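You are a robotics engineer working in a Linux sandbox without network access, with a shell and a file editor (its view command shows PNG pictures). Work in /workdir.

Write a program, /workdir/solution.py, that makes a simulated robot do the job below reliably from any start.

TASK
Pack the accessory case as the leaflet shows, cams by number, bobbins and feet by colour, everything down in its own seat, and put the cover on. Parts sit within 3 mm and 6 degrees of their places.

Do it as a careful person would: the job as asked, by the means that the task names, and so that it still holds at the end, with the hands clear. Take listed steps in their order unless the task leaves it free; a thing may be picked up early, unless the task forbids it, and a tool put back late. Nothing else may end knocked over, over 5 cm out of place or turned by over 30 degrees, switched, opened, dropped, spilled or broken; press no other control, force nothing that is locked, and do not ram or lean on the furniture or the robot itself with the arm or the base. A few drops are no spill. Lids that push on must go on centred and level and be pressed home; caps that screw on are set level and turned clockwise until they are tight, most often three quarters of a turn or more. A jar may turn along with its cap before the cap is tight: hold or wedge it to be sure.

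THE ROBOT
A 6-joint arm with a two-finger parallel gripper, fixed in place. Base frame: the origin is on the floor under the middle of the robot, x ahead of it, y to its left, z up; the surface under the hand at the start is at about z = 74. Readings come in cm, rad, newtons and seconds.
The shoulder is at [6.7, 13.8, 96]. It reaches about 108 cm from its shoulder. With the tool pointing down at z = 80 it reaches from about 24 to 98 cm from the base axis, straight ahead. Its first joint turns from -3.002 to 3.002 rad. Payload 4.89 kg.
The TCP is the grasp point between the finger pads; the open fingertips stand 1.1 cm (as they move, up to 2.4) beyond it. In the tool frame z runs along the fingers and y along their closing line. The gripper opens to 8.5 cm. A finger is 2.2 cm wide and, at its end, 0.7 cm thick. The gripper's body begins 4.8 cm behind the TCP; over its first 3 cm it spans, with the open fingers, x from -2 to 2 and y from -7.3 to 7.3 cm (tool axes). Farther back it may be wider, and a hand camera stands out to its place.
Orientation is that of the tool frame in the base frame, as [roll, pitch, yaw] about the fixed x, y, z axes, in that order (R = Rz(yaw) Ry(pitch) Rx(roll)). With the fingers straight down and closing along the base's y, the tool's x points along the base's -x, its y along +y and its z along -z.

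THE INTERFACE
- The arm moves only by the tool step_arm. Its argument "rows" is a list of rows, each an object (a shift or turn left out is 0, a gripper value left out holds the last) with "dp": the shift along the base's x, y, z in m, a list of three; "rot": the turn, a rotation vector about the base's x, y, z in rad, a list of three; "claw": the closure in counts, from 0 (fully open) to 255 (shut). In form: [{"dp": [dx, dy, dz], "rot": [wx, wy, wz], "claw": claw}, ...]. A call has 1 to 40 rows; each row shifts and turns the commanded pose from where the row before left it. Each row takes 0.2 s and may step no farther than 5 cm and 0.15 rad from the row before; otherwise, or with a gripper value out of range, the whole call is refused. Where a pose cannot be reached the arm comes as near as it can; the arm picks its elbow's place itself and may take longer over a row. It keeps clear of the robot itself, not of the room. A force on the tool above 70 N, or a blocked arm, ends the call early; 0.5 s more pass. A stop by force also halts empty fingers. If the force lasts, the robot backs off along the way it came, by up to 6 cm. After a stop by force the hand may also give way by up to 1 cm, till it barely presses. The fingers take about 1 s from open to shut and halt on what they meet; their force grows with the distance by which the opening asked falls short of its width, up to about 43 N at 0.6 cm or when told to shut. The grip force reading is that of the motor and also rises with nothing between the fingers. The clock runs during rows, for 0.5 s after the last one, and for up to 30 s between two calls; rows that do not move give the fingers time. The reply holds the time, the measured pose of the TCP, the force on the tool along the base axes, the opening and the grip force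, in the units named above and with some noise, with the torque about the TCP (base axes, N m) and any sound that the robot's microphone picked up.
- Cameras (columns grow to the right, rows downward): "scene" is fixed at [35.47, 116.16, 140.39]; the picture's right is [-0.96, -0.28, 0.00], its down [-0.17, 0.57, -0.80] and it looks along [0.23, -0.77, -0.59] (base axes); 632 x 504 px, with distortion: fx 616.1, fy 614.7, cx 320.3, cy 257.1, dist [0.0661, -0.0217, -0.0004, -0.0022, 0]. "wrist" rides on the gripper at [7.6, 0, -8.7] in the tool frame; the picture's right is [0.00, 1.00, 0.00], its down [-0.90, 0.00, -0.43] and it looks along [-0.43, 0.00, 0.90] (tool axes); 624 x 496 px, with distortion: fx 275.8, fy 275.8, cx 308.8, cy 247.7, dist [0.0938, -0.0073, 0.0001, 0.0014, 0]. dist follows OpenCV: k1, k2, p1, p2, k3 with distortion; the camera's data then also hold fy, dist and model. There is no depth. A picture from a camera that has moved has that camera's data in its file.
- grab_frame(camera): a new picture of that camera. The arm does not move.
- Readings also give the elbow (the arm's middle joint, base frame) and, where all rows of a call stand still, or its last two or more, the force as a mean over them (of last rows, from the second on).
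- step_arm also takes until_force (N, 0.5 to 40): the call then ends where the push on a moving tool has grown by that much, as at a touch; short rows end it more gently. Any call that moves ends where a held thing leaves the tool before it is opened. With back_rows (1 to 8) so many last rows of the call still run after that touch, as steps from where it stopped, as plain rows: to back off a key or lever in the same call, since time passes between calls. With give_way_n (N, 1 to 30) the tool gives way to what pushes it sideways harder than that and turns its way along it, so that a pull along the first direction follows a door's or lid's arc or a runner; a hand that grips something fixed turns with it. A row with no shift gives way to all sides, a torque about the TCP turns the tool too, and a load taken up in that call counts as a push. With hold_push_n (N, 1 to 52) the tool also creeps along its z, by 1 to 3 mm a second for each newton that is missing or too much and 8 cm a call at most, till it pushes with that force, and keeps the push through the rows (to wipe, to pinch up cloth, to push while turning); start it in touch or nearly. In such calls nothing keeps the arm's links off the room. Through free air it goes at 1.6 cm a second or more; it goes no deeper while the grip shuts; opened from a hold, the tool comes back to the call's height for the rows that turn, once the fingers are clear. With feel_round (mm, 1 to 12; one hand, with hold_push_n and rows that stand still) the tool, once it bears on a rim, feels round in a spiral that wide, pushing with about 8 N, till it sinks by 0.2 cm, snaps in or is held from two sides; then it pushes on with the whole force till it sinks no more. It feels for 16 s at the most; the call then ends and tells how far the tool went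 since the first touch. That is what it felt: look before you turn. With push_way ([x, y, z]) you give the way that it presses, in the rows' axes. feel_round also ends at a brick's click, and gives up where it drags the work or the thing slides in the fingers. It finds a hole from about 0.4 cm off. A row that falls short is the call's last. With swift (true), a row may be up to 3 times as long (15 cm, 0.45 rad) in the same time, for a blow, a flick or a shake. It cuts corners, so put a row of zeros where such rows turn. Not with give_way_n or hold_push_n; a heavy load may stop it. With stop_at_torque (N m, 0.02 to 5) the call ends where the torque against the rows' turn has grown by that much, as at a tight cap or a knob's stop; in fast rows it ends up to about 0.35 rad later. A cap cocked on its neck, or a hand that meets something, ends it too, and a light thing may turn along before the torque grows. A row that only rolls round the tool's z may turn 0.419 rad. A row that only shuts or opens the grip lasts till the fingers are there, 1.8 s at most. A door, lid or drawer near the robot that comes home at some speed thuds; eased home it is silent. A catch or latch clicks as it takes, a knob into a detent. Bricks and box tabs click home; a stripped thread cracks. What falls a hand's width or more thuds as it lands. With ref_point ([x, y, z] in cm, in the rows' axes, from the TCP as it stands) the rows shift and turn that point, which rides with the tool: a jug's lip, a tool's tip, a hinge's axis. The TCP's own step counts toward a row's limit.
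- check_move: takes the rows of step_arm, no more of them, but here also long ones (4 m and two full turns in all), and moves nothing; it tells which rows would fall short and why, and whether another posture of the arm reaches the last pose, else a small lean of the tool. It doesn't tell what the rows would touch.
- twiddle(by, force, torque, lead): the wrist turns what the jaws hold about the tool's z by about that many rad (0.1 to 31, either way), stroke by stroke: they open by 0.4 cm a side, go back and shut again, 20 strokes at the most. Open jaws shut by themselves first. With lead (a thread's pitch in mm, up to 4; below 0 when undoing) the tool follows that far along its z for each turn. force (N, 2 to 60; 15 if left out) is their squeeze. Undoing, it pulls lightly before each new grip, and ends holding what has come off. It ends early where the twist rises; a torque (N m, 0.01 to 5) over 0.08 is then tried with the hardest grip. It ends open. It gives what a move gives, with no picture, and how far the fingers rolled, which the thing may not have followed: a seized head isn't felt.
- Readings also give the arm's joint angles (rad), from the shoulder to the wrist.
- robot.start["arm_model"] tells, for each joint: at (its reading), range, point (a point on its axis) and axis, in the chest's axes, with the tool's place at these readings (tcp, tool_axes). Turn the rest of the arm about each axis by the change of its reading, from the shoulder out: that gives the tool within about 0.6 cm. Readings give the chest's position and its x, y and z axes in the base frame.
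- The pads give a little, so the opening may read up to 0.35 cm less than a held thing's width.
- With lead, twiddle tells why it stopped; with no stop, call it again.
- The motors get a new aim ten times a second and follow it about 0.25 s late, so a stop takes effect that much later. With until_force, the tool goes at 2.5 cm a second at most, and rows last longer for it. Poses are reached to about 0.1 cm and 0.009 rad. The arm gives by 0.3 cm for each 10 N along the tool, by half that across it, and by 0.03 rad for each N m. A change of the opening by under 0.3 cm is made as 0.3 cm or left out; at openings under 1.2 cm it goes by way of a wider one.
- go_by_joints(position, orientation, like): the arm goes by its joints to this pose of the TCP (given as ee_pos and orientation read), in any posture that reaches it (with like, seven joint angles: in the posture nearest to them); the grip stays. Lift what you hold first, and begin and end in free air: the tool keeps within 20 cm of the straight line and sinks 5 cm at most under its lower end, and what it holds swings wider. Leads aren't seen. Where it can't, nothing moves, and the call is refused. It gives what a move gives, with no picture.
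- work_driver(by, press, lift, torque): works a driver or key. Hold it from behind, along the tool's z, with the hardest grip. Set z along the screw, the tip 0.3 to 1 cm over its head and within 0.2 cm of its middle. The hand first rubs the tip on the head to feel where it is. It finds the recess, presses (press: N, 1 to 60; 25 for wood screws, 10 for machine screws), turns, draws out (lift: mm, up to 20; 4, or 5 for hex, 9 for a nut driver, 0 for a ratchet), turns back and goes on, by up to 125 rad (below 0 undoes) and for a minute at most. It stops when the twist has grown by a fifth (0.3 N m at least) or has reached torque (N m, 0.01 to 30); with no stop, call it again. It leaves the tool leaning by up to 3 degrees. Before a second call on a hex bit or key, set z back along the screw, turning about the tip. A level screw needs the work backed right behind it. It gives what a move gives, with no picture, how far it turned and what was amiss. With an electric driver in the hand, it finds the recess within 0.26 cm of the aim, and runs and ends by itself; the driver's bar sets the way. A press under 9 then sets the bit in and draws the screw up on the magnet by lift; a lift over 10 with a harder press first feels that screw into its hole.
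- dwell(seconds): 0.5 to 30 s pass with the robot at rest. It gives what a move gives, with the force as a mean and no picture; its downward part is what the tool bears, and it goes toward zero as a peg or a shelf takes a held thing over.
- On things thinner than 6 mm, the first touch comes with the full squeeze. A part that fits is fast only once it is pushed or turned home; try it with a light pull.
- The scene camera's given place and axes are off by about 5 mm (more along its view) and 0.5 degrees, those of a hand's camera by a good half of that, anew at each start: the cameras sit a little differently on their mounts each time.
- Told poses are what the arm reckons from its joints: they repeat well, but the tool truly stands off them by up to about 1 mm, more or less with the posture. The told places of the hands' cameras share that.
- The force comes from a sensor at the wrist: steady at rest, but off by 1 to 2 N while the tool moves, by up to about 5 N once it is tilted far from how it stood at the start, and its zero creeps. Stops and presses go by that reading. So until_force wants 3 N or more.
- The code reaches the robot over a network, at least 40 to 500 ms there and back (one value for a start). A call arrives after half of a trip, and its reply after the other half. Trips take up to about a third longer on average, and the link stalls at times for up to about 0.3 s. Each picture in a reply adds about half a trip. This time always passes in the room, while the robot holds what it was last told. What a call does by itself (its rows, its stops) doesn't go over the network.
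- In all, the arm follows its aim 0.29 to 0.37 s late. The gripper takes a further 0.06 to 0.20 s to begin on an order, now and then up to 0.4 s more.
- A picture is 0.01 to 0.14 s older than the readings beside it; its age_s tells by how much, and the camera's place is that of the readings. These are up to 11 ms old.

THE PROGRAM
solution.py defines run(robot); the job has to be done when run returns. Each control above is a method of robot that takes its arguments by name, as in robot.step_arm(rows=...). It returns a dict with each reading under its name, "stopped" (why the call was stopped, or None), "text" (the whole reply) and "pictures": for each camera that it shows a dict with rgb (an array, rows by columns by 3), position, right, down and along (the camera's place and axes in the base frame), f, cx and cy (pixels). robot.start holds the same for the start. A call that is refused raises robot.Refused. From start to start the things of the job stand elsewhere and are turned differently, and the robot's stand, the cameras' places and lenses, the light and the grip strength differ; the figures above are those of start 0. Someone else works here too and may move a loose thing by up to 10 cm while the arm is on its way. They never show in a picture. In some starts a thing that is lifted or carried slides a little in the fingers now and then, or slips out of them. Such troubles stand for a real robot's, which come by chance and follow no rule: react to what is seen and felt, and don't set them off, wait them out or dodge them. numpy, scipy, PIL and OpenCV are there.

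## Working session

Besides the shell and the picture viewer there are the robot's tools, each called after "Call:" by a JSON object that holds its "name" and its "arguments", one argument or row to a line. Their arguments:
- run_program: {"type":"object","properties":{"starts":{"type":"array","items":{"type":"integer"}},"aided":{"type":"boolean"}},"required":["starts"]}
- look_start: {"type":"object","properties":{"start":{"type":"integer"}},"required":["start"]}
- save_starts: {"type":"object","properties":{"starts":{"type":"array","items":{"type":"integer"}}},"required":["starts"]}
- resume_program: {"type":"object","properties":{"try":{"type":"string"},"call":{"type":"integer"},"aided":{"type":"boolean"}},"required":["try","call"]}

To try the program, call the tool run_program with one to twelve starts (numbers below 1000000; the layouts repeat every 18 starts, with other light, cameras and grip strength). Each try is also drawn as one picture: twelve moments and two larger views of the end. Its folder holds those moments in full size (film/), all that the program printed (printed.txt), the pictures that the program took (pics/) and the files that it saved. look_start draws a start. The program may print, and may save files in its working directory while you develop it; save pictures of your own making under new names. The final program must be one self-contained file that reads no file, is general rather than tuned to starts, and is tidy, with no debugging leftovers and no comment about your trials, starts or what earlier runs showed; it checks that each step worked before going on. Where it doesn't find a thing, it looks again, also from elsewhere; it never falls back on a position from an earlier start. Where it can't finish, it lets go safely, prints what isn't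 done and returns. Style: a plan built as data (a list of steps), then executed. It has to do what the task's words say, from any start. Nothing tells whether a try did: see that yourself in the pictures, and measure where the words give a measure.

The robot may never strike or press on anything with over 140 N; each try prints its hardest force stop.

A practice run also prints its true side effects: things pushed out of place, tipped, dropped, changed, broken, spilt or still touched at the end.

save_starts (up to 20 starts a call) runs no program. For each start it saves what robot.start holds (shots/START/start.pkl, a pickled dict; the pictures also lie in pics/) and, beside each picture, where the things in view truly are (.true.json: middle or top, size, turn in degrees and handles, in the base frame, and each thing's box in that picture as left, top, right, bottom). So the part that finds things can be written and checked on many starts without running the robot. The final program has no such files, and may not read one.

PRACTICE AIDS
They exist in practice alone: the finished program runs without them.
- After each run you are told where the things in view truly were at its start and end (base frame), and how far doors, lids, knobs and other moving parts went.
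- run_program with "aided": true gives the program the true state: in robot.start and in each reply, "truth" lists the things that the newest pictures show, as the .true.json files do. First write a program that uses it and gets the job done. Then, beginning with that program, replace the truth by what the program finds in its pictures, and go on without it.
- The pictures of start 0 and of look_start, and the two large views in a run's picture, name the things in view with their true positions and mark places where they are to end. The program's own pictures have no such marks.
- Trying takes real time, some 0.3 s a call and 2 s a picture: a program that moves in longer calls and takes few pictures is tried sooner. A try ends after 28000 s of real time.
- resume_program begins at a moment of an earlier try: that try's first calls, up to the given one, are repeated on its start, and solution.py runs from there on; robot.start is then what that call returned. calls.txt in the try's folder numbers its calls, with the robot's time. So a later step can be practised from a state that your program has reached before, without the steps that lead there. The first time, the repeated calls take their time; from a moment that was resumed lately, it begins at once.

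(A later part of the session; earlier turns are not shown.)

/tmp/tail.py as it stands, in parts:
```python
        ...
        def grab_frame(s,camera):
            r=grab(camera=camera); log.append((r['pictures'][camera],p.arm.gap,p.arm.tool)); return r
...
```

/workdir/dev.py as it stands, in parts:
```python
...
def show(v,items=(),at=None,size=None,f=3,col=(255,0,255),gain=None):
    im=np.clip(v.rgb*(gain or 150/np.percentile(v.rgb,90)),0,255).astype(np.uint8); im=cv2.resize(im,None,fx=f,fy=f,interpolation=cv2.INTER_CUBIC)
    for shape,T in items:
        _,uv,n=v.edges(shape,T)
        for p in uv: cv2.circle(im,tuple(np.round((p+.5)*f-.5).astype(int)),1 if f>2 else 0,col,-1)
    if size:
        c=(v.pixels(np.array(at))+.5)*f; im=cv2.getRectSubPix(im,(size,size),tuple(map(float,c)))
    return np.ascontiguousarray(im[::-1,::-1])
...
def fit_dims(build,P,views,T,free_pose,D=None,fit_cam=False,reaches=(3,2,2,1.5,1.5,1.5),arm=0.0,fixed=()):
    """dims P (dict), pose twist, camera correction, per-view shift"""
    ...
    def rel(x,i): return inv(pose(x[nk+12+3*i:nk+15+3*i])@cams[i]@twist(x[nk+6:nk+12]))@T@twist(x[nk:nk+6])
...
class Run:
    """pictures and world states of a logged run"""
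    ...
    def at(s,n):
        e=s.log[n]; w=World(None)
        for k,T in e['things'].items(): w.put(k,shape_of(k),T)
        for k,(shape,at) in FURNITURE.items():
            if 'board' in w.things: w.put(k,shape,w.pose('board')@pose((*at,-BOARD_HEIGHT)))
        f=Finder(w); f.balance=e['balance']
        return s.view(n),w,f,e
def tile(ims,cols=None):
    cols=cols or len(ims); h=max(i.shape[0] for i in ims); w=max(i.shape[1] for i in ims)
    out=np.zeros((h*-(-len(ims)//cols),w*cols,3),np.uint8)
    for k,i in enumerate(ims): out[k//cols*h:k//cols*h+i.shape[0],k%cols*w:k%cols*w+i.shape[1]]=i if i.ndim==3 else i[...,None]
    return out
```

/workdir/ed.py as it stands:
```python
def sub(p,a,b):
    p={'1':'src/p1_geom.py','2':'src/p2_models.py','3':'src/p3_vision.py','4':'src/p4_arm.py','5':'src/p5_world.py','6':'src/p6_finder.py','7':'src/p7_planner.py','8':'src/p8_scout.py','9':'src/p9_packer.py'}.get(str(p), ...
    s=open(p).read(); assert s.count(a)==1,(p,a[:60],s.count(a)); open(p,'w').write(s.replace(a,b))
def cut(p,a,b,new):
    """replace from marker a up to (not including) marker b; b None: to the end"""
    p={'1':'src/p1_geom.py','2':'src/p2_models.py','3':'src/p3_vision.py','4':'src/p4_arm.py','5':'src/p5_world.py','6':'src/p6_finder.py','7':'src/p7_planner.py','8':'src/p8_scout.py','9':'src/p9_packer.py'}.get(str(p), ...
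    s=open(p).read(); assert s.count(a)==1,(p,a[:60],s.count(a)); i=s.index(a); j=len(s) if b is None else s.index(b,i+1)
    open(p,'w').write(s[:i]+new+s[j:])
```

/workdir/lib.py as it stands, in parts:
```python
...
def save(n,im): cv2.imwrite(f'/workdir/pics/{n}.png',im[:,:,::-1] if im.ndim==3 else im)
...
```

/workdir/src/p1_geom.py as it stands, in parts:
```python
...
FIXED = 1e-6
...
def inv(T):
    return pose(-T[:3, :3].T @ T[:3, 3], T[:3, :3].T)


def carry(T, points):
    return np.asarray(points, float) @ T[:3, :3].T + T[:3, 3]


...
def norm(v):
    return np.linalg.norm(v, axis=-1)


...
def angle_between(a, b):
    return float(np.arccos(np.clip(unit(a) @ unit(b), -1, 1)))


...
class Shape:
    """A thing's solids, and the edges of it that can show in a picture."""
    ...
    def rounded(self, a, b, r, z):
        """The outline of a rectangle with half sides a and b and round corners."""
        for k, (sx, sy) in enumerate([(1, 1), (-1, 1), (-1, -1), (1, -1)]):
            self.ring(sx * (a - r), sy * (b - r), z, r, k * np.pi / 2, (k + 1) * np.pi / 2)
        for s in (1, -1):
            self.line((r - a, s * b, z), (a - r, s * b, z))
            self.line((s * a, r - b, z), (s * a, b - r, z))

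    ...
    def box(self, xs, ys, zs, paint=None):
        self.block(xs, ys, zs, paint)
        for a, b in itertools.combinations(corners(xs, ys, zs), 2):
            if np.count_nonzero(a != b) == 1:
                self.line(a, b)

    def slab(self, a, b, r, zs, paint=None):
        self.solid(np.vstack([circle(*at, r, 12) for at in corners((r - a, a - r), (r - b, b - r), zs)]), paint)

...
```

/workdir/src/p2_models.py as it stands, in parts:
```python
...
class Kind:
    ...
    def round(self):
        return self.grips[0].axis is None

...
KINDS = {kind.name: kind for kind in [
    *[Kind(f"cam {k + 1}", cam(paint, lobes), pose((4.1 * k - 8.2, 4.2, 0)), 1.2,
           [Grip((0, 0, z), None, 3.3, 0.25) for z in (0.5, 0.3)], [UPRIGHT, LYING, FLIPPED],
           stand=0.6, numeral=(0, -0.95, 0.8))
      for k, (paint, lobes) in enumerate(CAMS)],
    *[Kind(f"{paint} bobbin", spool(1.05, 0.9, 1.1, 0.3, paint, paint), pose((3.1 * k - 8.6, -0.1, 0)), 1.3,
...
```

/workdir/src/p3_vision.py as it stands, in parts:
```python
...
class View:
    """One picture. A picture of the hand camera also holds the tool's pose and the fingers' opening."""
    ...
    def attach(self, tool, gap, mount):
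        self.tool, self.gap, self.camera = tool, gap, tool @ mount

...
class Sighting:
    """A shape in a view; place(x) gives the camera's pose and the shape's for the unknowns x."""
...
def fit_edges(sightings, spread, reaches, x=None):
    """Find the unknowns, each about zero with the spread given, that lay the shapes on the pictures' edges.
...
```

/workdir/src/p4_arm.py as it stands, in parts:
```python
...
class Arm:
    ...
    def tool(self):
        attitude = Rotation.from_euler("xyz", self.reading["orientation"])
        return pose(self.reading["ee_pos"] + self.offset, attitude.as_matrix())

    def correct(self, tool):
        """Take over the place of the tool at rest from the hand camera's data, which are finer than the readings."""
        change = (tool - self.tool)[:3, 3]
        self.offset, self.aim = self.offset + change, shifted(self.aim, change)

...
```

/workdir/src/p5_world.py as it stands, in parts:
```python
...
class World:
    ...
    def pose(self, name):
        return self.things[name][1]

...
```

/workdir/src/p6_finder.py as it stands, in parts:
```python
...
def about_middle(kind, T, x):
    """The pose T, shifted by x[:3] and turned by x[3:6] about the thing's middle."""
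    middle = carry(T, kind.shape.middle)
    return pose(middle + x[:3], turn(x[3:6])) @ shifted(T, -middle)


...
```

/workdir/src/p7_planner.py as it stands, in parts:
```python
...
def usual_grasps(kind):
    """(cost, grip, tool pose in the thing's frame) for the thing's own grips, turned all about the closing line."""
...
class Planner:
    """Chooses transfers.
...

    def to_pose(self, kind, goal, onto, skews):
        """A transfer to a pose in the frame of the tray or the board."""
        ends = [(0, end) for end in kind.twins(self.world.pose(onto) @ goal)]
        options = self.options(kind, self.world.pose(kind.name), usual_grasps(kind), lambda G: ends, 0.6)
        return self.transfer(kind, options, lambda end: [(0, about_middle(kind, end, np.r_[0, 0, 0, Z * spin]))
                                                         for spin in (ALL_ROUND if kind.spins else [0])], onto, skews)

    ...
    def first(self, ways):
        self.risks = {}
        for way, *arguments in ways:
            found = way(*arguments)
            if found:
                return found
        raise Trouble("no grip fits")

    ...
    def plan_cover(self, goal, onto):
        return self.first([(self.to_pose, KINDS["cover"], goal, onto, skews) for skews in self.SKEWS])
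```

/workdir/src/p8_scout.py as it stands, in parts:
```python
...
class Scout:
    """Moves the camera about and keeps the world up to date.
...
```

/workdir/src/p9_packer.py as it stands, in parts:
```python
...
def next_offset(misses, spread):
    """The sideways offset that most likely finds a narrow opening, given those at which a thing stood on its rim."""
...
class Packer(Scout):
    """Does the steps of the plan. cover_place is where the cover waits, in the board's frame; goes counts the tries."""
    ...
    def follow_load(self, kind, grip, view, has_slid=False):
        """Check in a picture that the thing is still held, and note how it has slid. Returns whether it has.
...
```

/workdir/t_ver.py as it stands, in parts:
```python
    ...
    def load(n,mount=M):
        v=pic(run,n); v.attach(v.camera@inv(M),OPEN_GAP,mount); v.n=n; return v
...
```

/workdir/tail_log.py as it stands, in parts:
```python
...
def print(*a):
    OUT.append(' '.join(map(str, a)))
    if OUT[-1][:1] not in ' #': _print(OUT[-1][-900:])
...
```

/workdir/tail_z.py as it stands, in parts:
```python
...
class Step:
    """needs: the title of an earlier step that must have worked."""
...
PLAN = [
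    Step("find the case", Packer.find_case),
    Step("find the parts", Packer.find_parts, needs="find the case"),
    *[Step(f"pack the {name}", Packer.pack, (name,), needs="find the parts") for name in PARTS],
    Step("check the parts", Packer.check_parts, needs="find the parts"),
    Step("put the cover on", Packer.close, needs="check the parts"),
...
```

```bash
cd /workdir; export OMP_NUM_THREADS=1 OPENBLAS_NUM_THREADS=1; python - <<'E'
from ed import *
sub(7,'''    def to_pose(self, kind, goal, onto, skews):''','''    def to_pose(self, kind, goal, onto, skews, most_lean=0.6):''')
sub(7,'''usual_grasps(kind), lambda G: ends, 0.6)''','''usual_grasps(kind), lambda G: ends, most_lean)''')
sub(7,'''        return self.first([(self.to_pose, KINDS["cover"], goal, onto, skews) for skews in self.SKEWS])''',
'''        return self.first([(self.to_pose, KINDS["cover"], goal, onto, skews, most_lean)
                           for most_lean in (0.6, 0.8) for skews in self.SKEWS])''')
E
cat > tail_g.py <<'E'


_options = Planner.options
def _steep(self, kind, T, grasps, attitudes, most_lean):
    for o in _options(self, kind, T, grasps, attitudes, most_lean):
        if -T[2, :3] @ o[2][:3, 2] < np.cos(0.7):
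            yield o
Planner.options = _steep
_probe = Packer.probe
def _p(self, kind, goal, misses):
    r = _probe(self, kind, goal, misses); print("probe", r, self.arm.tool[:3, 2].round(2)); return r
Packer.probe = _p
Packer.check_parts = lambda self: None
PLAN[:] = [Step("find the case", Packer.find_case), Step("cover", Packer.close), Step("away", Packer.withdraw)]
E
cat mk; ./mk tail_z.py tail_g.py; python t_cov2.py | grep -c "no "
```

```text
#!/bin/bash
cd /workdir && cat src/p*.py "$@" > solution.py && python -c "import solution" && (python -m pyflakes solution.py 2>/dev/null | head)
2
```

Call:
{"name": "run_program", "arguments": {
  "starts": [13,6]
}}

```text
start 13: the program ran to its end; ended at 247 s after 140 calls; force stops 0; side effects: none; picture: runs/036_start13/film.png
truly, at the start (base frame, cm): stitch cam middle [86.0, 0.5, 76.2], turned -90.0 degrees; stitch cam middle [79.5, 7.5, 76.2], turned -90.0 degrees; stitch cam middle [79.5, -6.5, 76.2], turned -90.0 degrees; stitch cam middle [73.0, 0.5, 76.2], turned -90.0 degrees; stitch cam middle [86.0, 7.5, 76.2], turned -90.0 degrees; wound bobbin middle [73.0, -6.5, 76.2], turned -90.0 degrees; wound bobbin middle [73.0, 7.5, 76.2], turned -90.0 degrees; wound bobbin middle [86.0, -6.5, 76.2], turned -90.0 degrees; wound bobbin middle [79.5, 0.5, 76.2], turned -90.0 degrees; zigzag foot middle [76.5, 40.8, 76.4], turned 94.0 degrees; roller foot middle [73.5, 52.4, 76.4], turned -90.0 degrees; glide foot middle [64.6, 40.6, 75.2], turned 137.0 degrees; waxed thread reel middle [96.9, 36.7, 77.3], turned -54.0 degrees; oiler middle [90.8, -1.1, 77.8], turned -178.0 degrees; needle tube middle [96.4, -1.1, 77.7], turned -90.0 degrees; race brush middle [73.7, 60.6, 75.9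], turned 13.0 degrees
truly, at the end (base frame, cm): stitch cam middle [86.0, 0.5, 76.2], turned -90.0 degrees; stitch cam middle [79.5, 7.5, 76.2], turned -90.0 degrees; stitch cam middle [79.5, -6.5, 76.2], turned -90.0 degrees; stitch cam middle [73.0, 0.5, 76.2], turned -90.0 degrees; stitch cam middle [86.0, 7.5, 76.2], turned -90.0 degrees; wound bobbin middle [73.0, -6.5, 76.2], turned -90.0 degrees; wound bobbin middle [73.0, 7.5, 76.2], turned -90.0 degrees; wound bobbin middle [86.0, -6.5, 76.2], turned -90.0 degrees; wound bobbin middle [79.5, 0.5, 76.2], turned -90.0 degrees; zigzag foot middle [76.5, 40.8, 76.4], turned 93.0 degrees; roller foot middle [73.4, 52.4, 76.4], turned -90.0 degrees; glide foot middle [64.6, 40.6, 75.2], turned 137.0 degrees; waxed thread reel middle [96.9, 36.7, 77.3], turned -54.0 degrees; oiler middle [90.8, -1.1, 77.8], turned -178.0 degrees; needle tube middle [96.4, -1.1, 77.7], turned -90.0 degrees; race brush middle [73.7, 60.6, 75.9], turned 13.0 degrees
probe (np.float64(0.48509444498469634), np.False_) [-0.    0.7  -0.71]
probe (np.float64(0.45041599405327304), np.False_) [-0.01  0.68 -0.74]
probe (np.float64(0.7215181811104827), np.False_) [ 0.    0.65 -0.76]
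probe (np.float64(0.6665971556838741), np.False_) [-0.01  0.62 -0.78]
probe (np.float64(0.4626023110687356), np.False_) [-0.   0.6 -0.8]
probe (np.float64(0.7544159362008429), np.False_) [-0.    0.58 -0.82]
probe (np.float64(0.46546141300612476), np.False_) [ 0.    0.57 -0.82]
probe (np.float64(0.7378075599383891), np.False_) [ 0.    0.54 -0.84]
cover: it does not go onto the tray
probe (np.float64(0.40813778813348733), np.False_) [-0.    0.7  -0.71]
probe (np.float64(0.39232830931858587), np.False_) [ 0.    0.68 -0.73]
probe (np.float64(0.7559173219496103), np.False_) [ 0.    0.66 -0.75]
probe (np.float64(0.04106151908310096), np.True_) [ 0.01  0.65 -0.76]
Not done: cam 1, cam 2, cam 3, cam 4, cam 5, black bobbin, pink bobbin, teal bobbin, orange bobbin, grey foot, brass foot, white foot, brush, reel, needle tube, oiler

start 6: the program ran to its end; ended at 101 s after 49 calls; force stops 0; side effects: none; picture: runs/036_start6/film.png
truly, at the start (base frame, cm): stitch cam middle [81.0, 10.5, 76.2], turned -90.0 degrees; stitch cam middle [74.5, 17.5, 76.2], turned -90.0 degrees; stitch cam middle [74.5, 3.5, 76.2], turned -90.0 degrees; stitch cam middle [68.0, 10.5, 76.2], turned -90.0 degrees; stitch cam middle [81.0, 17.5, 76.2], turned -90.0 degrees; wound bobbin middle [68.0, 3.5, 76.2], turned -90.0 degrees; wound bobbin middle [68.0, 17.5, 76.2], turned -90.0 degrees; wound bobbin middle [81.0, 3.5, 76.2], turned -90.0 degrees; wound bobbin middle [74.5, 10.5, 76.2], turned -90.0 degrees; zigzag foot middle [60.9, 48.7, 75.2], turned 81.0 degrees; roller foot middle [68.0, 61.8, 76.4], turned -49.0 degrees; glide foot middle [62.2, 39.6, 75.2], turned 146.0 degrees; waxed thread reel middle [92.3, 23.5, 77.3], turned -60.0 degrees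; oiler middle [77.8, -3.4, 77.8], turned -99.0 degrees; needle tube middle [98.0, 9.5, 74.7], turned -91.0 degrees; race brush middle [67.6, 71.1, 75.9], turned 36.0 degrees
truly, at the end (base frame, cm): stitch cam middle [81.0, 10.5, 76.2], turned -90.0 degrees; stitch cam middle [74.5, 17.5, 76.2], turned -90.0 degrees; stitch cam middle [74.5, 3.5, 76.2], turned -90.0 degrees; stitch cam middle [68.0, 10.5, 76.2], turned -90.0 degrees; stitch cam middle [81.0, 17.5, 76.2], turned -90.0 degrees; wound bobbin middle [68.0, 3.5, 76.2], turned -90.0 degrees; wound bobbin middle [68.0, 17.5, 76.2], turned -90.0 degrees; wound bobbin middle [81.0, 3.5, 76.2], turned -90.0 degrees; wound bobbin middle [74.5, 10.5, 76.2], turned -90.0 degrees; zigzag foot middle [60.9, 48.7, 75.2], turned 81.0 degrees; roller foot middle [68.0, 61.8, 76.4], turned -48.0 degrees; glide foot middle [62.2, 39.6, 75.2], turned 146.0 degrees; waxed thread reel middle [92.3, 23.5, 77.3], turned -60.0 degrees; oiler middle [77.8, -3.4, 77.8], turned -99.0 degrees; needle tube middle [98.0, 9.5, 74.7], turned -91.0 degrees; race brush middle [67.6, 71.1, 75.9], turned 36.0 degrees
probe (np.float64(0.13926286456280934), np.True_) [ 0.    0.7  -0.71]
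Not done: cam 1, cam 2, cam 3, cam 4, cam 5, black bobbin, pink bobbin, teal bobbin, orange bobbin, grey foot, brass foot, white foot, brush, reel, needle tube, oiler
```

```bash
cd /workdir; export OMP_NUM_THREADS=1 OPENBLAS_NUM_THREADS=1; cat > tail_g.py <<'E'


import pickle
np.set_printoptions(precision=2, suppress=True)
LOG = []
_options = Planner.options
def _steep(self, kind, T, grasps, attitudes, most_lean):
    for o in _options(self, kind, T, grasps, attitudes, most_lean):
        if -T[2, :3] @ o[2][:3, 2] < np.cos(0.7):
            yield o
Planner.options = _steep
def _look(self):
    r = self.robot.grab_frame(camera="wrist"); self.last_truth = r.get("truth")
    view = View(r["pictures"]["wrist"])
    view.attach(view.camera @ inv(self.told_mount), self.arm.gap, self.mount)
    self.arm.correct(view.tool)
    LOG.append(dict(n=len(LOG), tool=view.tool, gap=view.gap, mount=self.mount, balance=self.finder.balance,
                    things={k: T for k, (_, T) in self.world.things.items()}, truth=self.last_truth,
                    hold=None if self.load is None else self.load[1]))
    pickle.dump(LOG, open("log.pkl", "wb"))
    return view
Scout.look = _look
def _say(self, tag, T):
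    t = [t for t in self.last_truth or [] if "cover" in t["name"] or "case" in t["name"]]
    print(len(LOG) - 1, tag, carry(T, np.array([0, 0, 4.7])), np.degrees(T[2, 0]).round(1), t)
_fl = Packer.follow_load
def _f(self, kind, grip, view, has_slid=False):
    r = _fl(self, kind, grip, view, has_slid); _say(self, "follow", view.tool @ self.load[1]); return r
Packer.follow_load = _f
_ho = Packer.hover_over
def _h(self, kind, transfer):
    print("before", self.world.pose("cover")[:3, 3], "tray", self.world.pose("tray")[:3, 3])
    r = _ho(self, kind, transfer); _say(self, "hover", r); return r
Packer.hover_over = _h
_gr = Packer.grasp
def _g(self, kind, transfer, T):
    r = _gr(self, kind, transfer, T); _say(self, "grasp", self.arm.tool @ r); return r
Packer.grasp = _g
_probe = Packer.probe
def _p(self, kind, goal, misses):
    o = next_offset(misses, 0.11)
    r = _probe(self, kind, goal, misses); print("   probe", o, round(r[0], 2), r[1], misses[-1:]); return r
Packer.probe = _p
Packer.check_parts = lambda self: None
Packer.COVER_TRIES = 1
PLAN[:] = [Step("find the case", Packer.find_case), Step("cover", Packer.close), Step("away", Packer.withdraw)]
E
./mk tail_z.py tail_g.py
```

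```text
(no output)
```

Call:
{"name": "run_program", "arguments": {
  "starts": [13],
  "aided": true
}}

```text
start 13: the program ran to its end; ended at 146 s after 77 calls; force stops 0; side effects: none; picture: runs/037_start13/film.png
truly, at the start (base frame, cm): stitch cam middle [86.0, 0.5, 76.2], turned -90.0 degrees; stitch cam middle [79.5, 7.5, 76.2], turned -90.0 degrees; stitch cam middle [79.5, -6.5, 76.2], turned -90.0 degrees; stitch cam middle [73.0, 0.5, 76.2], turned -90.0 degrees; stitch cam middle [86.0, 7.5, 76.2], turned -90.0 degrees; wound bobbin middle [73.0, -6.5, 76.2], turned -90.0 degrees; wound bobbin middle [73.0, 7.5, 76.2], turned -90.0 degrees; wound bobbin middle [86.0, -6.5, 76.2], turned -90.0 degrees; wound bobbin middle [79.5, 0.5, 76.2], turned -90.0 degrees; zigzag foot middle [76.5, 40.8, 76.4], turned 94.0 degrees; roller foot middle [73.5, 52.4, 76.4], turned -90.0 degrees; glide foot middle [64.6, 40.6, 75.2], turned 137.0 degrees; waxed thread reel middle [96.9, 36.7, 77.3], turned -54.0 degrees; oiler middle [90.8, -1.1, 77.8], turned -178.0 degrees; needle tube middle [96.4, -1.1, 77.7], turned -90.0 degrees; race brush middle [73.7, 60.6, 75.9], turned 13.0 degrees
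truly, at the end (base frame, cm): stitch cam middle [86.0, 0.5, 76.2], turned -90.0 degrees; stitch cam middle [79.5, 7.5, 76.2], turned -90.0 degrees; stitch cam middle [79.5, -6.5, 76.2], turned -90.0 degrees; stitch cam middle [73.0, 0.5, 76.2], turned -90.0 degrees; stitch cam middle [86.0, 7.5, 76.2], turned -90.0 degrees; wound bobbin middle [73.0, -6.5, 76.2], turned -90.0 degrees; wound bobbin middle [73.0, 7.5, 76.2], turned -90.0 degrees; wound bobbin middle [86.0, -6.5, 76.2], turned -90.0 degrees; wound bobbin middle [79.5, 0.5, 76.2], turned -90.0 degrees; zigzag foot middle [76.5, 40.8, 76.4], turned 94.0 degrees; roller foot middle [73.4, 52.4, 76.4], turned -90.0 degrees; glide foot middle [64.6, 40.6, 75.2], turned 137.0 degrees; waxed thread reel middle [96.9, 36.7, 77.3], turned -54.0 degrees; oiler middle [90.8, -1.1, 77.8], turned -178.0 degrees; needle tube middle [96.4, -1.1, 77.7], turned -90.0 degrees; race brush middle [73.7, 60.6, 75.9], turned 13.0 degrees
before [86.51 50.42 75.23] tray [79.52 23.88 76.83]
11 hover [86.57 50.78 79.93] -0.0 []
12 grasp [86.64 50.82 79.93] 0.0 []
13 follow [79.46 23.87 89.22] 0.2 []
   probe [0. 0. 0.] 0.37 False [array([-0.01,  0.05,  0.37])]
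14 follow [79.56 23.89 82.24] 1.8 []
   probe [ 0.03 -0.08  0.  ] 0.4 False [array([ 0.03, -0.13,  0.4 ])]
15 follow [79.51 23.92 82.21] 1.8 []
   probe [0.11 0.06 0.  ] 0.32 False [array([0.1 , 0.05, 0.32])]
16 follow [79.6  23.91 82.16] 1.4 []
   probe [-0.14 -0.03  0.  ] 0.37 False [array([-0.05, -0.05,  0.37])]
17 follow [79.41 23.93 82.17] 1.5 []
   probe [-0.14  0.11  0.  ] 0.14 True [array([-0.05, -0.05,  0.37])]
Not done: cam 1, cam 2, cam 3, cam 4, cam 5, black bobbin, pink bobbin, teal bobbin, orange bobbin, grey foot, brass foot, white foot, brush, reel, needle tube, oiler
```

```bash
cd /workdir; export OMP_NUM_THREADS=1 OPENBLAS_NUM_THREADS=1; python - <<'E'
exec(open('/workdir/dev.py').read())
r=Run('037_start13'); K=KINDS['cover']; ims=[]
v,w,f,e=r.at(11); C=w.pose('cover'); print(C[:3,3]); print([t['name'] for t in e['truth']])
for n in (11,12):
    v=r.view(n)
    im=show(v,[(K.shape,C)],f=3,gain=2.2)
    ims.append(im[300:1300,500:1400])
lib.save('o',tile(ims,2))
E
```

```text
[86.51 50.42 75.23]
['stitch cam', 'stitch cam', 'stitch cam', 'stitch cam', 'stitch cam', 'wound bobbin', 'wound bobbin', 'wound bobbin', 'wound bobbin', 'zigzag foot', 'roller foot', 'glide foot', 'waxed thread reel', 'oiler', 'needle tube', 'race brush']
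```

View /workdir/pics/o.png

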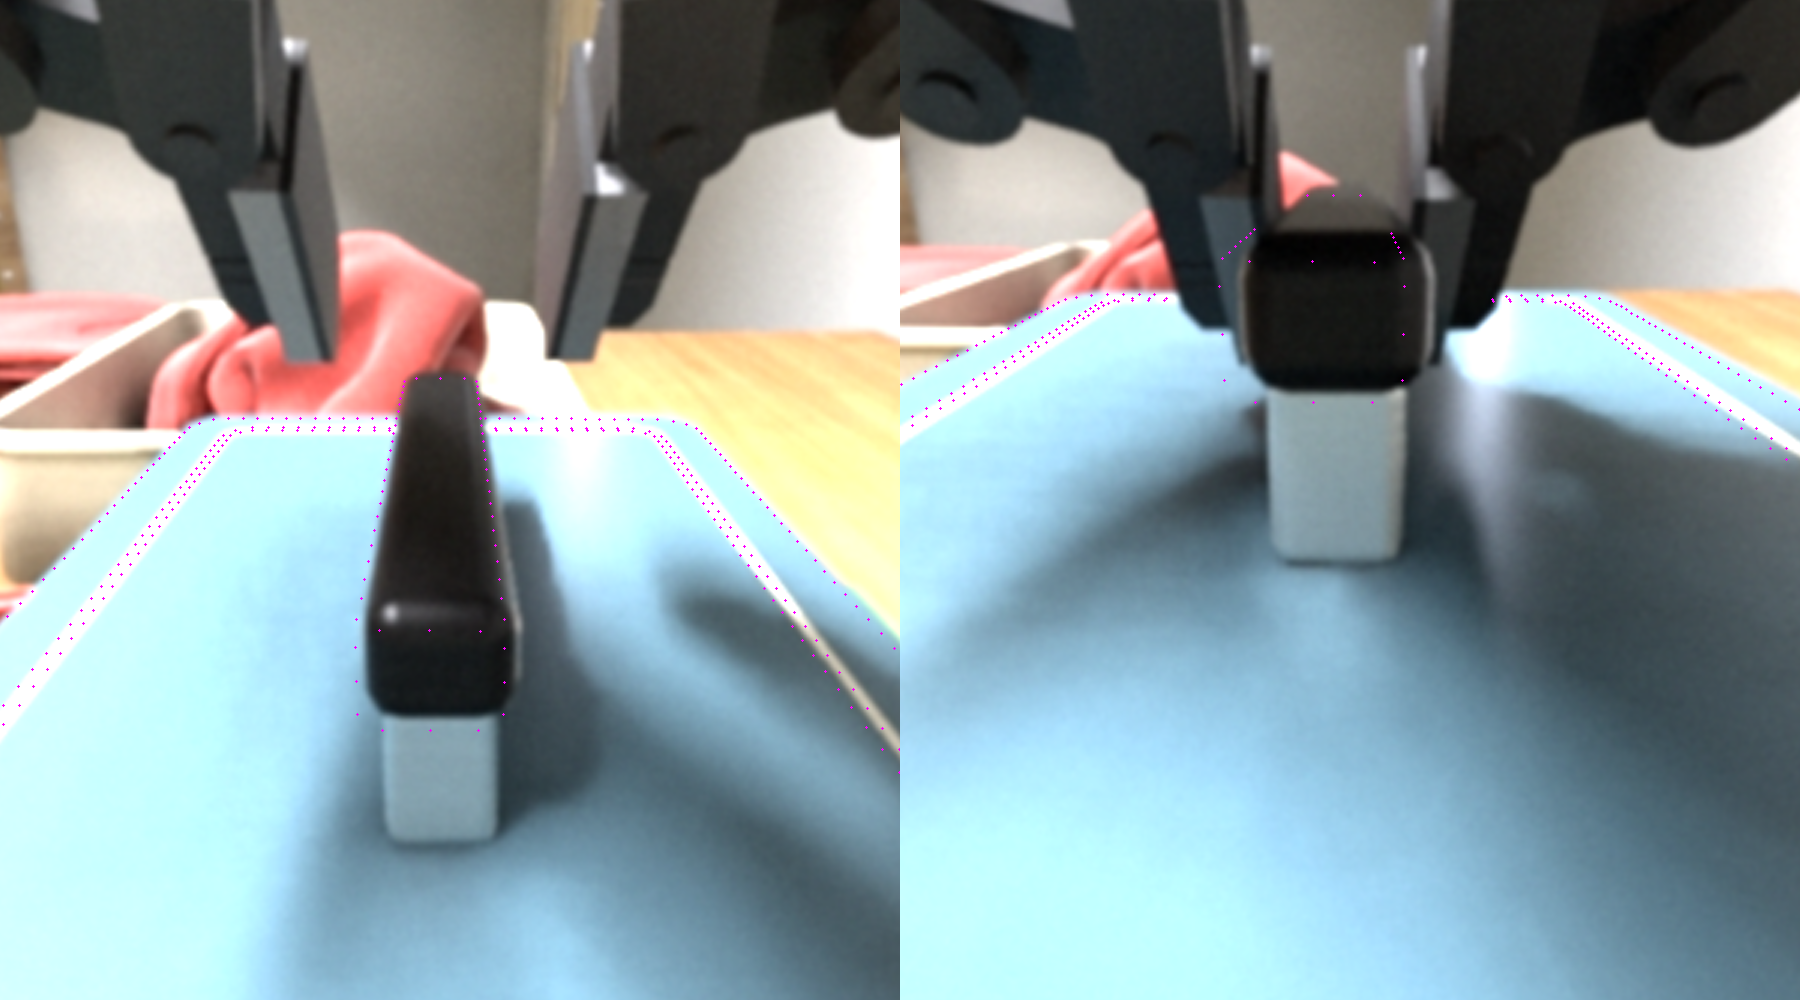

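```bash
cd /workdir; export OMP_NUM_THREADS=1 OPENBLAS_NUM_THREADS=1; sed -n '/^class Shape/,/^def hand_shape/p' src/p1_geom.py | head -130; grep -n "PAINTS = " -A8 src/p2_models.py; ls runs/*/log.pkl | tail -22 | tr '\n' ' '
```

```text
class Shape:
    """A thing's solids, and the edges of it that can show in a picture."""

    def __init__(self, paint=None, step=0.15):
        self.paint, self.step = paint, step
        self.solids, self.cones = [], []
        self.points, self.tangents = np.zeros((0, 3)), np.zeros((0, 3))

    def add_edges(self, points, tangents):
        self.points = np.vstack([self.points, points])
        self.tangents = np.vstack([self.tangents, tangents])

    def samples(self, a, b):
        a, b = np.asarray(a, float), np.asarray(b, float)
        n = max(1, int(norm(b - a) / self.step + 0.137))
        return a + np.outer((np.arange(n) + 0.5) / n, b - a), np.tile(unit(b - a), (n, 1))

    def line(self, a, b):
        self.add_edges(*self.samples(a, b))

    def outline(self, xy, z):
        for a, b in zip(xy, xy[1:] + xy[:1]):
            self.line((*a, z), (*b, z))

    def ring(self, x, y, z, r, start=0.0, end=2 * np.pi):
        points = circle(x, y, z, r, max(3, int(r * (end - start) / self.step + 0.137)), start, end)
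        self.add_edges(points, unit(np.cross(Z, points - (x, y, z))))

    def rounded(self, a, b, r, z):
        """The outline of a rectangle with half sides a and b and round corners."""
        for k, (sx, sy) in enumerate([(1, 1), (-1, 1), (-1, -1), (1, -1)]):
            self.ring(sx * (a - r), sy * (b - r), z, r, k * np.pi / 2, (k + 1) * np.pi / 2)
        for s in (1, -1):
            self.line((r - a, s * b, z), (a - r, s * b, z))
            self.line((s * a, r - b, z), (s * a, b - r, z))

    def solid(self, points, paint=None):
        self.solids.append(Convex(points, paint or self.paint))

    def block(self, xs, ys, zs, paint=None):
        self.solid(corners(xs, ys, zs), paint)

    def box(self, xs, ys, zs, paint=None):
        self.block(xs, ys, zs, paint)
        for a, b in itertools.combinations(corners(xs, ys, zs), 2):
            if np.count_nonzero(a != b) == 1:
                self.line(a, b)

    def slab(self, a, b, r, zs, paint=None):
        self.solid(np.vstack([circle(*at, r, 12) for at in corners((r - a, a - r), (r - b, b - r), zs)]), paint)

    def cone(self, z0, r0, z1, r1, x=0.0, y=0.0, paint=None, sides=True):
        self.solid(np.vstack([circle(x, y, z0, r0, 16), circle(x, y, z1, r1, 16)]), paint)
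        if sides:
            self.cones.append((x, y, z0, r0, z1, r1))

    def edges(self, eye):
        """The points and tangents of the edges that the shape itself does not hide from the eye."""
        found = [(self.points, self.tangents)]
        for x, y, z0, r0, z1, r1 in self.cones:
            dx, dy, dz = eye - (x, y, z0)
            cosine = (r0 - (r0 - r1) / (z1 - z0) * dz) / (np.hypot(dx, dy) + 1e-9)
            if abs(cosine) < 1:
                for a in np.arctan2(dy, dx) + np.arccos(cosine) * np.array([1, -1]):
                    out = np.array([np.cos(a), np.sin(a), 0])
                    found.append(self.samples((x, y, z0) + r0 * out, (x, y, z1) + r1 * out))
        points, tangents = (np.vstack(a) for a in zip(*found))
        seen = ~self.hides(points, eye, -0.012)
        return points[seen], tangents[seen]

    def hides(self, points, eye, grow):
        hidden = np.zeros(len(points), bool)
        for solid in self.solids:
            hidden |= solid.hides(points, eye, grow)
        return hidden

    def distance(self, points):
        return np.min([solid.distance(points) for solid in self.solids], 0)

    @cached_property
    def vertices(self):
        return np.vstack([solid.points for solid in self.solids])

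    @cached_property
    def middle(self):
        return (self.vertices.min(0) + self.vertices.max(0)) / 2

    @cached_property
    def centre_of_mass(self):
        return np.average([solid.middle for solid in self.solids], 0, [solid.volume for solid in self.solids])

    @cached_property
    def hull(self):
        return Convex(self.vertices)

    @cached_property
    def radius(self):
        return float(norm(self.vertices - self.middle).max())

    @cached_property
    def paints(self):
        """Each paint's rough share of the surface."""
        areas = Counter()
        for solid in self.solids:
            areas[solid.paint] += solid.area
        return {paint: area / sum(areas.values()) for paint, area in areas.items()}

    @cached_property
    def skin(self):
        return np.vstack([solid.skin for solid in self.solids])


# --------------------------------------------------------------------------------------- the hand

OPEN_GAP = 8.53
PAD_HALF = 1.1
DOWN = np.diag([-1.0, 1.0, -1.0])
CAMERA = pose((7.63, 0, -8.75), np.array([[0, 1, 0], [-0.9026, 0, -0.4305], [-0.4305, 0, 0.9026]]).T)


def tip_reach(gap):
    """How far the fingertips stand beyond the TCP at this opening."""
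    return float(np.sqrt(5.7 ** 2 - ((gap - 1.27) / 2) ** 2)) - 3.32


@lru_cache(maxsize=None)
def _hand(gap, whole):
    hand, inner, tip = Shape(), gap / 2, tip_reach(gap)

    def link(half, outline):
5:PAINTS = {
6-    "mat": (84, 115, 88), "wood": (180, 141, 98), "plate": (185, 172, 145), "case": (70, 96, 110),
7-    "white": (212, 210, 198), "red": (172, 48, 42), "blue": (50, 76, 130), "green": (42, 108, 58),
8-    "yellow": (205, 165, 38), "black": (30, 29, 28), "pink": (205, 100, 135), "teal": (25, 132, 126),
9-    "orange": (208, 112, 28), "grey": (112, 112, 111), "brass": (126, 99, 48), "brown": (85, 52, 26),
10-    "oil": (190, 172, 98), "purple": (88, 52, 118), "tan": (130, 108, 72),
11-}
12-GLEAMING = ("brass", "brown", "tan")
13-
runs/027_start200/log.pkl runs/027_start201/log.pkl runs/027_start204/log.pkl runs/027_start206/log.pkl runs/027_start208/log.pkl runs/028_start216/log.pkl runs/028_start217/log.pkl runs/028_start220/log.pkl runs/028_start221/log.pkl runs/028_start223/log.pkl runs/028_start225/log.pkl runs/028_start227/log.pkl runs/028_start228/log.pkl runs/028_start229/log.pkl runs/028_start230/log.pkl runs/028_start232/log.pkl runs/028_start233/log.pkl runs/034_start10/log.pkl runs/034_start13/log.pkl runs/034_start16/log.pkl runs/034_start3/log.pkl runs/037_start13/log.pkl 
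```

```bash
cd /workdir; export OMP_NUM_THREADS=1 OPENBLAS_NUM_THREADS=1; cat > t_cov4.py <<'E'
exec(open('/workdir/dev.py').read())
K=KINDS['cover']; data=[]
for d in sorted(glob.glob('runs/02[78]_*/log.pkl'))+['runs/037_start13/log.pkl']:
    name=d.split('/')[1]; r=Run(name); ns=list(r.log)
    for i,n in enumerate(ns[:-2]):
        e=r.log[n]
        if 'cover' not in e['things'] or 'tray' not in e['things']: continue
        C=e['things']['cover']; rel=carry(inv(C),e['tool'][:3,3])
        if norm(rel[:2])<1.5 and 11<rel[2]<16 and e['gap']<4 and norm((C-e['things']['tray'])[:2,3])>15:
            print(name,n,carry(inv(e['things']['tray']),C[:3,3]),rel,'lean %.0f'%np.degrees(angle_between(e['tool'][:3,2],-Z)))
            data.append((name,C,[r.view(n),r.view(ns[i+1])],r.view(ns[i+2]))); break
pickle.dump([(a,C,[dict(rgb=v.rgb.astype(np.float16),cam=v.camera,tool=v.tool,gap=v.gap,focal=v.focal,centre=v.centre,dist=v.dist) for v in vs+[w]]) for a,C,vs,w in data],open('/tmp/cov.pkl','wb'))
E
python t_cov4.py
```

```text
027_start192 541 [-26.52   7.06  -1.6 ] [-0.63  0.11 13.42] lean 30
027_start193 450 [-26.53   6.98  -1.6 ] [-0.53 -0.1  13.37] lean 30
027_start195 462 [-26.55   7.14  -1.6 ] [-0.58  0.08 13.44] lean 30
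027_start197 576 [-26.51   7.06  -1.6 ] [-0.15  0.08 12.88] lean 0
027_start199 515 [-26.52   6.99  -1.6 ] [ 0.05  0.01 12.77] lean 0
027_start200 450 [-25.6    4.77  -1.6 ] [ 0.    0.12 12.81] lean 0
027_start201 645 [-26.54   7.06  -1.6 ] [-0.61 -0.07 13.38] lean 30
027_start204 470 [-26.53   7.08  -1.6 ] [-0.6   0.07 13.57] lean 30
027_start206 532 [-26.52   6.96  -1.6 ] [-0.44  0.12 12.96] lean 0
027_start208 515 [-26.54   7.    -1.6 ] [-0.72 -0.05 13.4 ] lean 30
028_start216 531 [-26.53   7.01  -1.6 ] [-0.3   0.08 12.97] lean 15
028_start217 724 [-27.     4.59  -1.6 ] [ 0.01 -0.08 12.85] lean 0
028_start220 513 [-26.52   7.04  -1.6 ] [-0.28  0.07 12.99] lean 0
028_start221 530 [-26.52   7.05  -1.6 ] [-0.3   0.16 12.9 ] lean 15
028_start223 694 [-26.53   7.02  -1.6 ] [-0.38 -0.07 12.83] lean 15
028_start225 477 [-26.52   7.09  -1.6 ] [-0.2  -0.09 12.95] lean 15
028_start227 585 [-26.52   7.07  -1.6 ] [-0.38 -0.22 12.94] lean 15
028_start228 626 [-26.53   7.    -1.6 ] [-0.52 -0.12 13.34] lean 30
028_start229 560 [-26.56   6.95  -1.6 ] [-0.57 -0.07 13.45] lean 30
028_start230 640 [-26.42   7.09  -1.6 ] [-0.38  0.03 12.84] lean 15
028_start232 585 [-26.5    7.44  -1.6 ] [ 0.   -0.02 12.87] lean 0
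028_start233 564 [-26.51   7.05  -1.6 ] [ 0.08 -0.11 12.89] lean 0
037_start13 11 [-26.5    7.11  -1.6 ] [-0.85  0.05 13.16] lean 45
```

```bash
cd /workdir; export OMP_NUM_THREADS=1 OPENBLAS_NUM_THREADS=1; cat > t_cov5.py <<'E'
exec(open('/workdir/dev.py').read())
def mkview(d):
    v=View.__new__(View); v.rgb=d['rgb'].astype(np.float32); v.camera=d['cam']; v.tool=d['tool']; v.gap=d['gap']; v.focal=d['focal']; v.centre=d['centre']; v.dist=d['dist']; v.tones=None; return v
data=[(a,C,[mkview(d) for d in ds]) for a,C,ds in pickle.load(open('/tmp/cov.pkl','rb'))]
def build(P,step=.4):
    shape = Shape("case", step)
    shape.slab(11, 7, 1.08, (0, 6.5))
    for z in (0, 6.5): shape.rounded(11, 7, 1.08, z)
    for grow in (0, 0.2): shape.rounded(P['la'] + grow, P['lb'] + grow, 0.66 + grow, P['lz'])
    shape.box((-P['a'], P['a']), (-P['b'], P['b']), (P['z0'], P['z1']), "black")
    for s in (1,-1):
        shape.box(sorted((s*P['p0'], s*P['p1'])), (-P['pb'], P['pb']), (6.6, P['z0']), "grey")
    return shape
if __name__=='__main__':
    views=[]
    for a,C,vs in data:
        for v in vs[:1]:
            w=mkview(dict(rgb=v.rgb,cam=inv(C)@v.camera,tool=inv(C)@v.tool,gap=v.gap,focal=v.focal,centre=v.centre,dist=v.dist)); views.append(w)
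    P=dict(la=9.65,lb=5.63,lz=6.6,a=4.6,b=.73,z0=8.3,z1=9.4,p0=3.3,p1=4.45,pb=.58)
    for it in range(2):
        P,T,cam,sh=fit_dims(lambda P:build(P,.21),P,views,np.eye(4),[0]*6,reaches=(4,3,2,2,1.5),arm=.1)
        print(P); print(sh.mean(0),sh.std(0))
    S=build(P,.21); ims=[]
    for i in (0,3,10,len(views)-1):
        T=pose(-sh[i]); ims.append(show(views[i],[(S,T)],at=(4.2*np.sign(views[i].camera[0,3]),0,8),size=480,f=4,gain=2.2))
    lib.save('o',tile(ims,4))
E
python t_cov5.py
```

```text
n 17401 med 0.277 share 0.788
{'la': 9.645, 'lb': 5.644, 'lz': 6.514, 'a': 4.589, 'b': 0.738, 'z0': 8.174, 'z1': 9.45, 'p0': 3.3, 'p1': 4.532, 'pb': 0.584}
[ 0.03 -0.01 -0.08] [0.03 0.04 0.03]
n 17429 med 0.278 share 0.786
{'la': 9.646, 'lb': 5.646, 'lz': 6.51, 'a': 4.602, 'b': 0.739, 'z0': 8.184, 'z1': 9.436, 'p0': 3.3, 'p1': 4.539, 'pb': 0.582}
[ 0.02 -0.01 -0.08] [0.03 0.04 0.03]
```

View /workdir/pics/o.png

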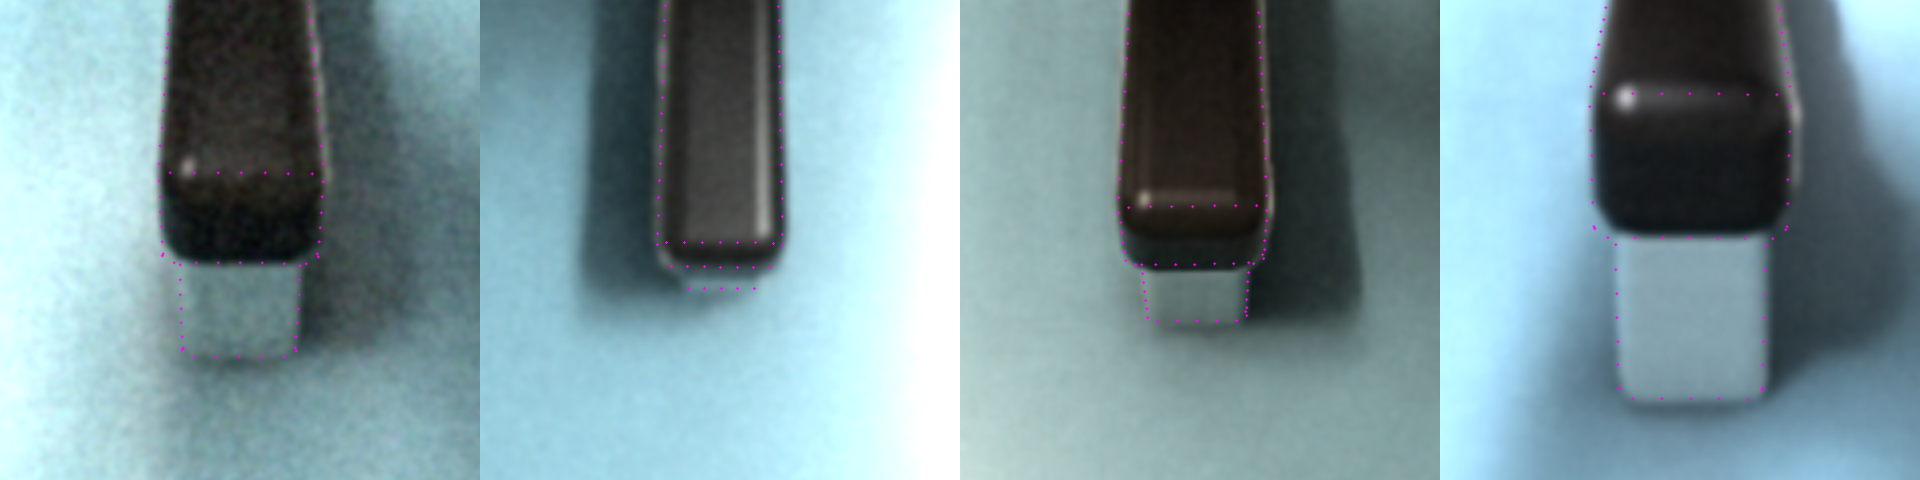

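```bash
cd /workdir; export OMP_NUM_THREADS=1 OPENBLAS_NUM_THREADS=1; sed -i "s/shape.slab(11, 7, 1.08, (0, 6.5))/shape.slab(11, 7, 1.08, (0, P['top']))/; s/for z in (0, 6.5): shape/for z in (0, P['top']): shape/; s/(6.6, P\['z0'\])/(P['top'], P['z0'])/; s/0.66 + grow, P\['lz'\])/0.66 + grow, P['top']+.02)/; s/P=dict(la=9.65,lb=5.63,lz=6.6,a=4.6,b=.73,z0=8.3,z1=9.4,p0=3.3,p1=4.45,pb=.58)/P=dict(la=9.65,lb=5.64,top=6.58,a=4.6,b=.74,z0=8.26,z1=9.5,p0=3.3,p1=4.5,pb=.58)/" t_cov5.py; python t_cov5.py
```

```text
n 17377 med 0.278 share 0.788
{'la': 9.641, 'lb': 5.641, 'top': 6.578, 'a': 4.591, 'b': 0.737, 'z0': 8.277, 'z1': 9.528, 'p0': 3.3, 'p1': 4.416, 'pb': 0.59}
[ 0.04 -0.01 -0.  ] [0.03 0.04 0.03]
n 17376 med 0.277 share 0.789
{'la': 9.642, 'lb': 5.641, 'top': 6.579, 'a': 4.589, 'b': 0.737, 'z0': 8.286, 'z1': 9.53, 'p0': 3.3, 'p1': 4.411, 'pb': 0.594}
[ 0.04 -0.01 -0.  ] [0.04 0.04 0.03]
```

```bash
cd /workdir; export OMP_NUM_THREADS=1 OPENBLAS_NUM_THREADS=1; cat > t_cov6.py <<'E'
__name__='x'
exec(open('/workdir/t_cov5.py').read())
def new(step_fine):
    shape = Shape("case", 0.4)
    shape.slab(11, 7, 1.08, (0, 6.58))
    for z in (0, 6.58): shape.rounded(11, 7, 1.08, z)
    for grow in (0, 0.2): shape.rounded(9.64 + grow, 5.64 + grow, 0.66 + grow, 6.6)
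    shape.step=step_fine
    shape.box((-4.6, 4.6), (-0.74, 0.74), (8.28, 9.52), "black")
    for xs in ((-4.41,-3.2),(3.2,4.41)): shape.box(xs, (-0.59, 0.59), (6.58, 8.28), "grey")
    return shape
K=KINDS['cover']; rows={}
for label,S in (('old',K.shape),('new',new(.4)),('fine',new(.2))):
    kind=types.SimpleNamespace(shape=S,name='cover') if 'types' in dir() else None
    import types; kind=types.SimpleNamespace(shape=S,name='cover')
    for a,C,vs in data:
        lean=round(np.degrees(angle_between(vs[0].tool[:3,2],-Z))/15)*15
        def track(v,T,spread,reaches):
            x,sh,n=fit_edges([Sighting(v,S,lambda x:(v.camera,about_middle(kind,T,x)))],spread,reaches); return about_middle(kind,T,x),sh
        T1,s1=track(vs[0],C,[.3,.3,FIXED,FIXED,FIXED,.15],(6,4,3,2,1.5))
        T2,s2=track(vs[1],T1,[.3,.3,FIXED,FIXED,FIXED,FIXED],(4,3,2,1.5))
        hold=inv(vs[1].tool)@T2; sg=np.sign(carry(inv(C),vs[0].camera[:3,3])[0])
        out=[]
        for wrong in (0,.4,-.4):
            p=Packer.__new__(Packer); p.load=(S,hold@pose((wrong,0,0))); p.holds=lambda g:True
            try: p.follow_load(kind,K.grips[0],vs[2]); out.append(sg*(inv(C)@vs[1].tool@p.load[1])[0,3])
            except Trouble: out.append(np.nan)
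        rows.setdefault((lean,label),[]).append([sg*(inv(C)@T1)[0,3],sg*(inv(C)@T2)[0,3],*out,s1,s2])
for k in sorted(rows): a=np.array(rows[k]); print(k,len(a),'mean',np.nanmean(a,0),'rms',np.sqrt(np.nanmean(a[:,:5]**2,0)))
E
python t_cov6.py
```

```text
(0, 'fine') 8 mean [-0.02 -0.01 -0.02  0.01 -0.04  0.79  0.66] rms [0.03 0.03 0.04 0.14 0.17]
(0, 'new') 8 mean [-0.02 -0.01 -0.02  0.01 -0.05  0.79  0.66] rms [0.03 0.03 0.04 0.14 0.19]
(0, 'old') 8 mean [-0.01 -0.01 -0.01  0.   -0.08  0.75  0.63] rms [0.02 0.04 0.03 0.14 0.2 ]
(15, 'fine') 6 mean [ 0.03  0.03  0.03 -0.14  0.2   0.78  0.65] rms [0.04 0.04 0.04 0.15 0.23]
(15, 'new') 6 mean [ 0.03  0.03  0.05 -0.16  0.19  0.79  0.66] rms [0.04 0.03 0.09 0.18 0.23]
(15, 'old') 6 mean [ 0.02 -0.    0.03 -0.16  0.23  0.73  0.58] rms [0.03 0.03 0.1  0.16 0.31]
(30, 'fine') 8 mean [ 0.05  0.02  0.03 -0.    0.1   0.82  0.73] rms [0.07 0.05 0.04 0.07 0.12]
(30, 'new') 8 mean [ 0.05  0.03  0.04 -0.03  0.15  0.83  0.75] rms [0.07 0.05 0.05 0.07 0.18]
(30, 'old') 8 mean [-0.08 -0.1  -0.04 -0.32  0.08  0.75  0.6 ] rms [0.09 0.12 0.05 0.33 0.18]
(45, 'fine') 1 mean [-0.09 -0.14 -0.09 -0.28  0.04  0.74  0.64] rms [0.09 0.14 0.09 0.28 0.04]
(45, 'new') 1 mean [-0.12 -0.15 -0.12 -0.54  0.14  0.74  0.67] rms [0.12 0.15 0.12 0.54 0.14]
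(45, 'old') 1 mean [-0.36 -0.43 -0.43 -0.79 -0.19  0.66  0.52] rms [0.36 0.43 0.43 0.79 0.19]
```

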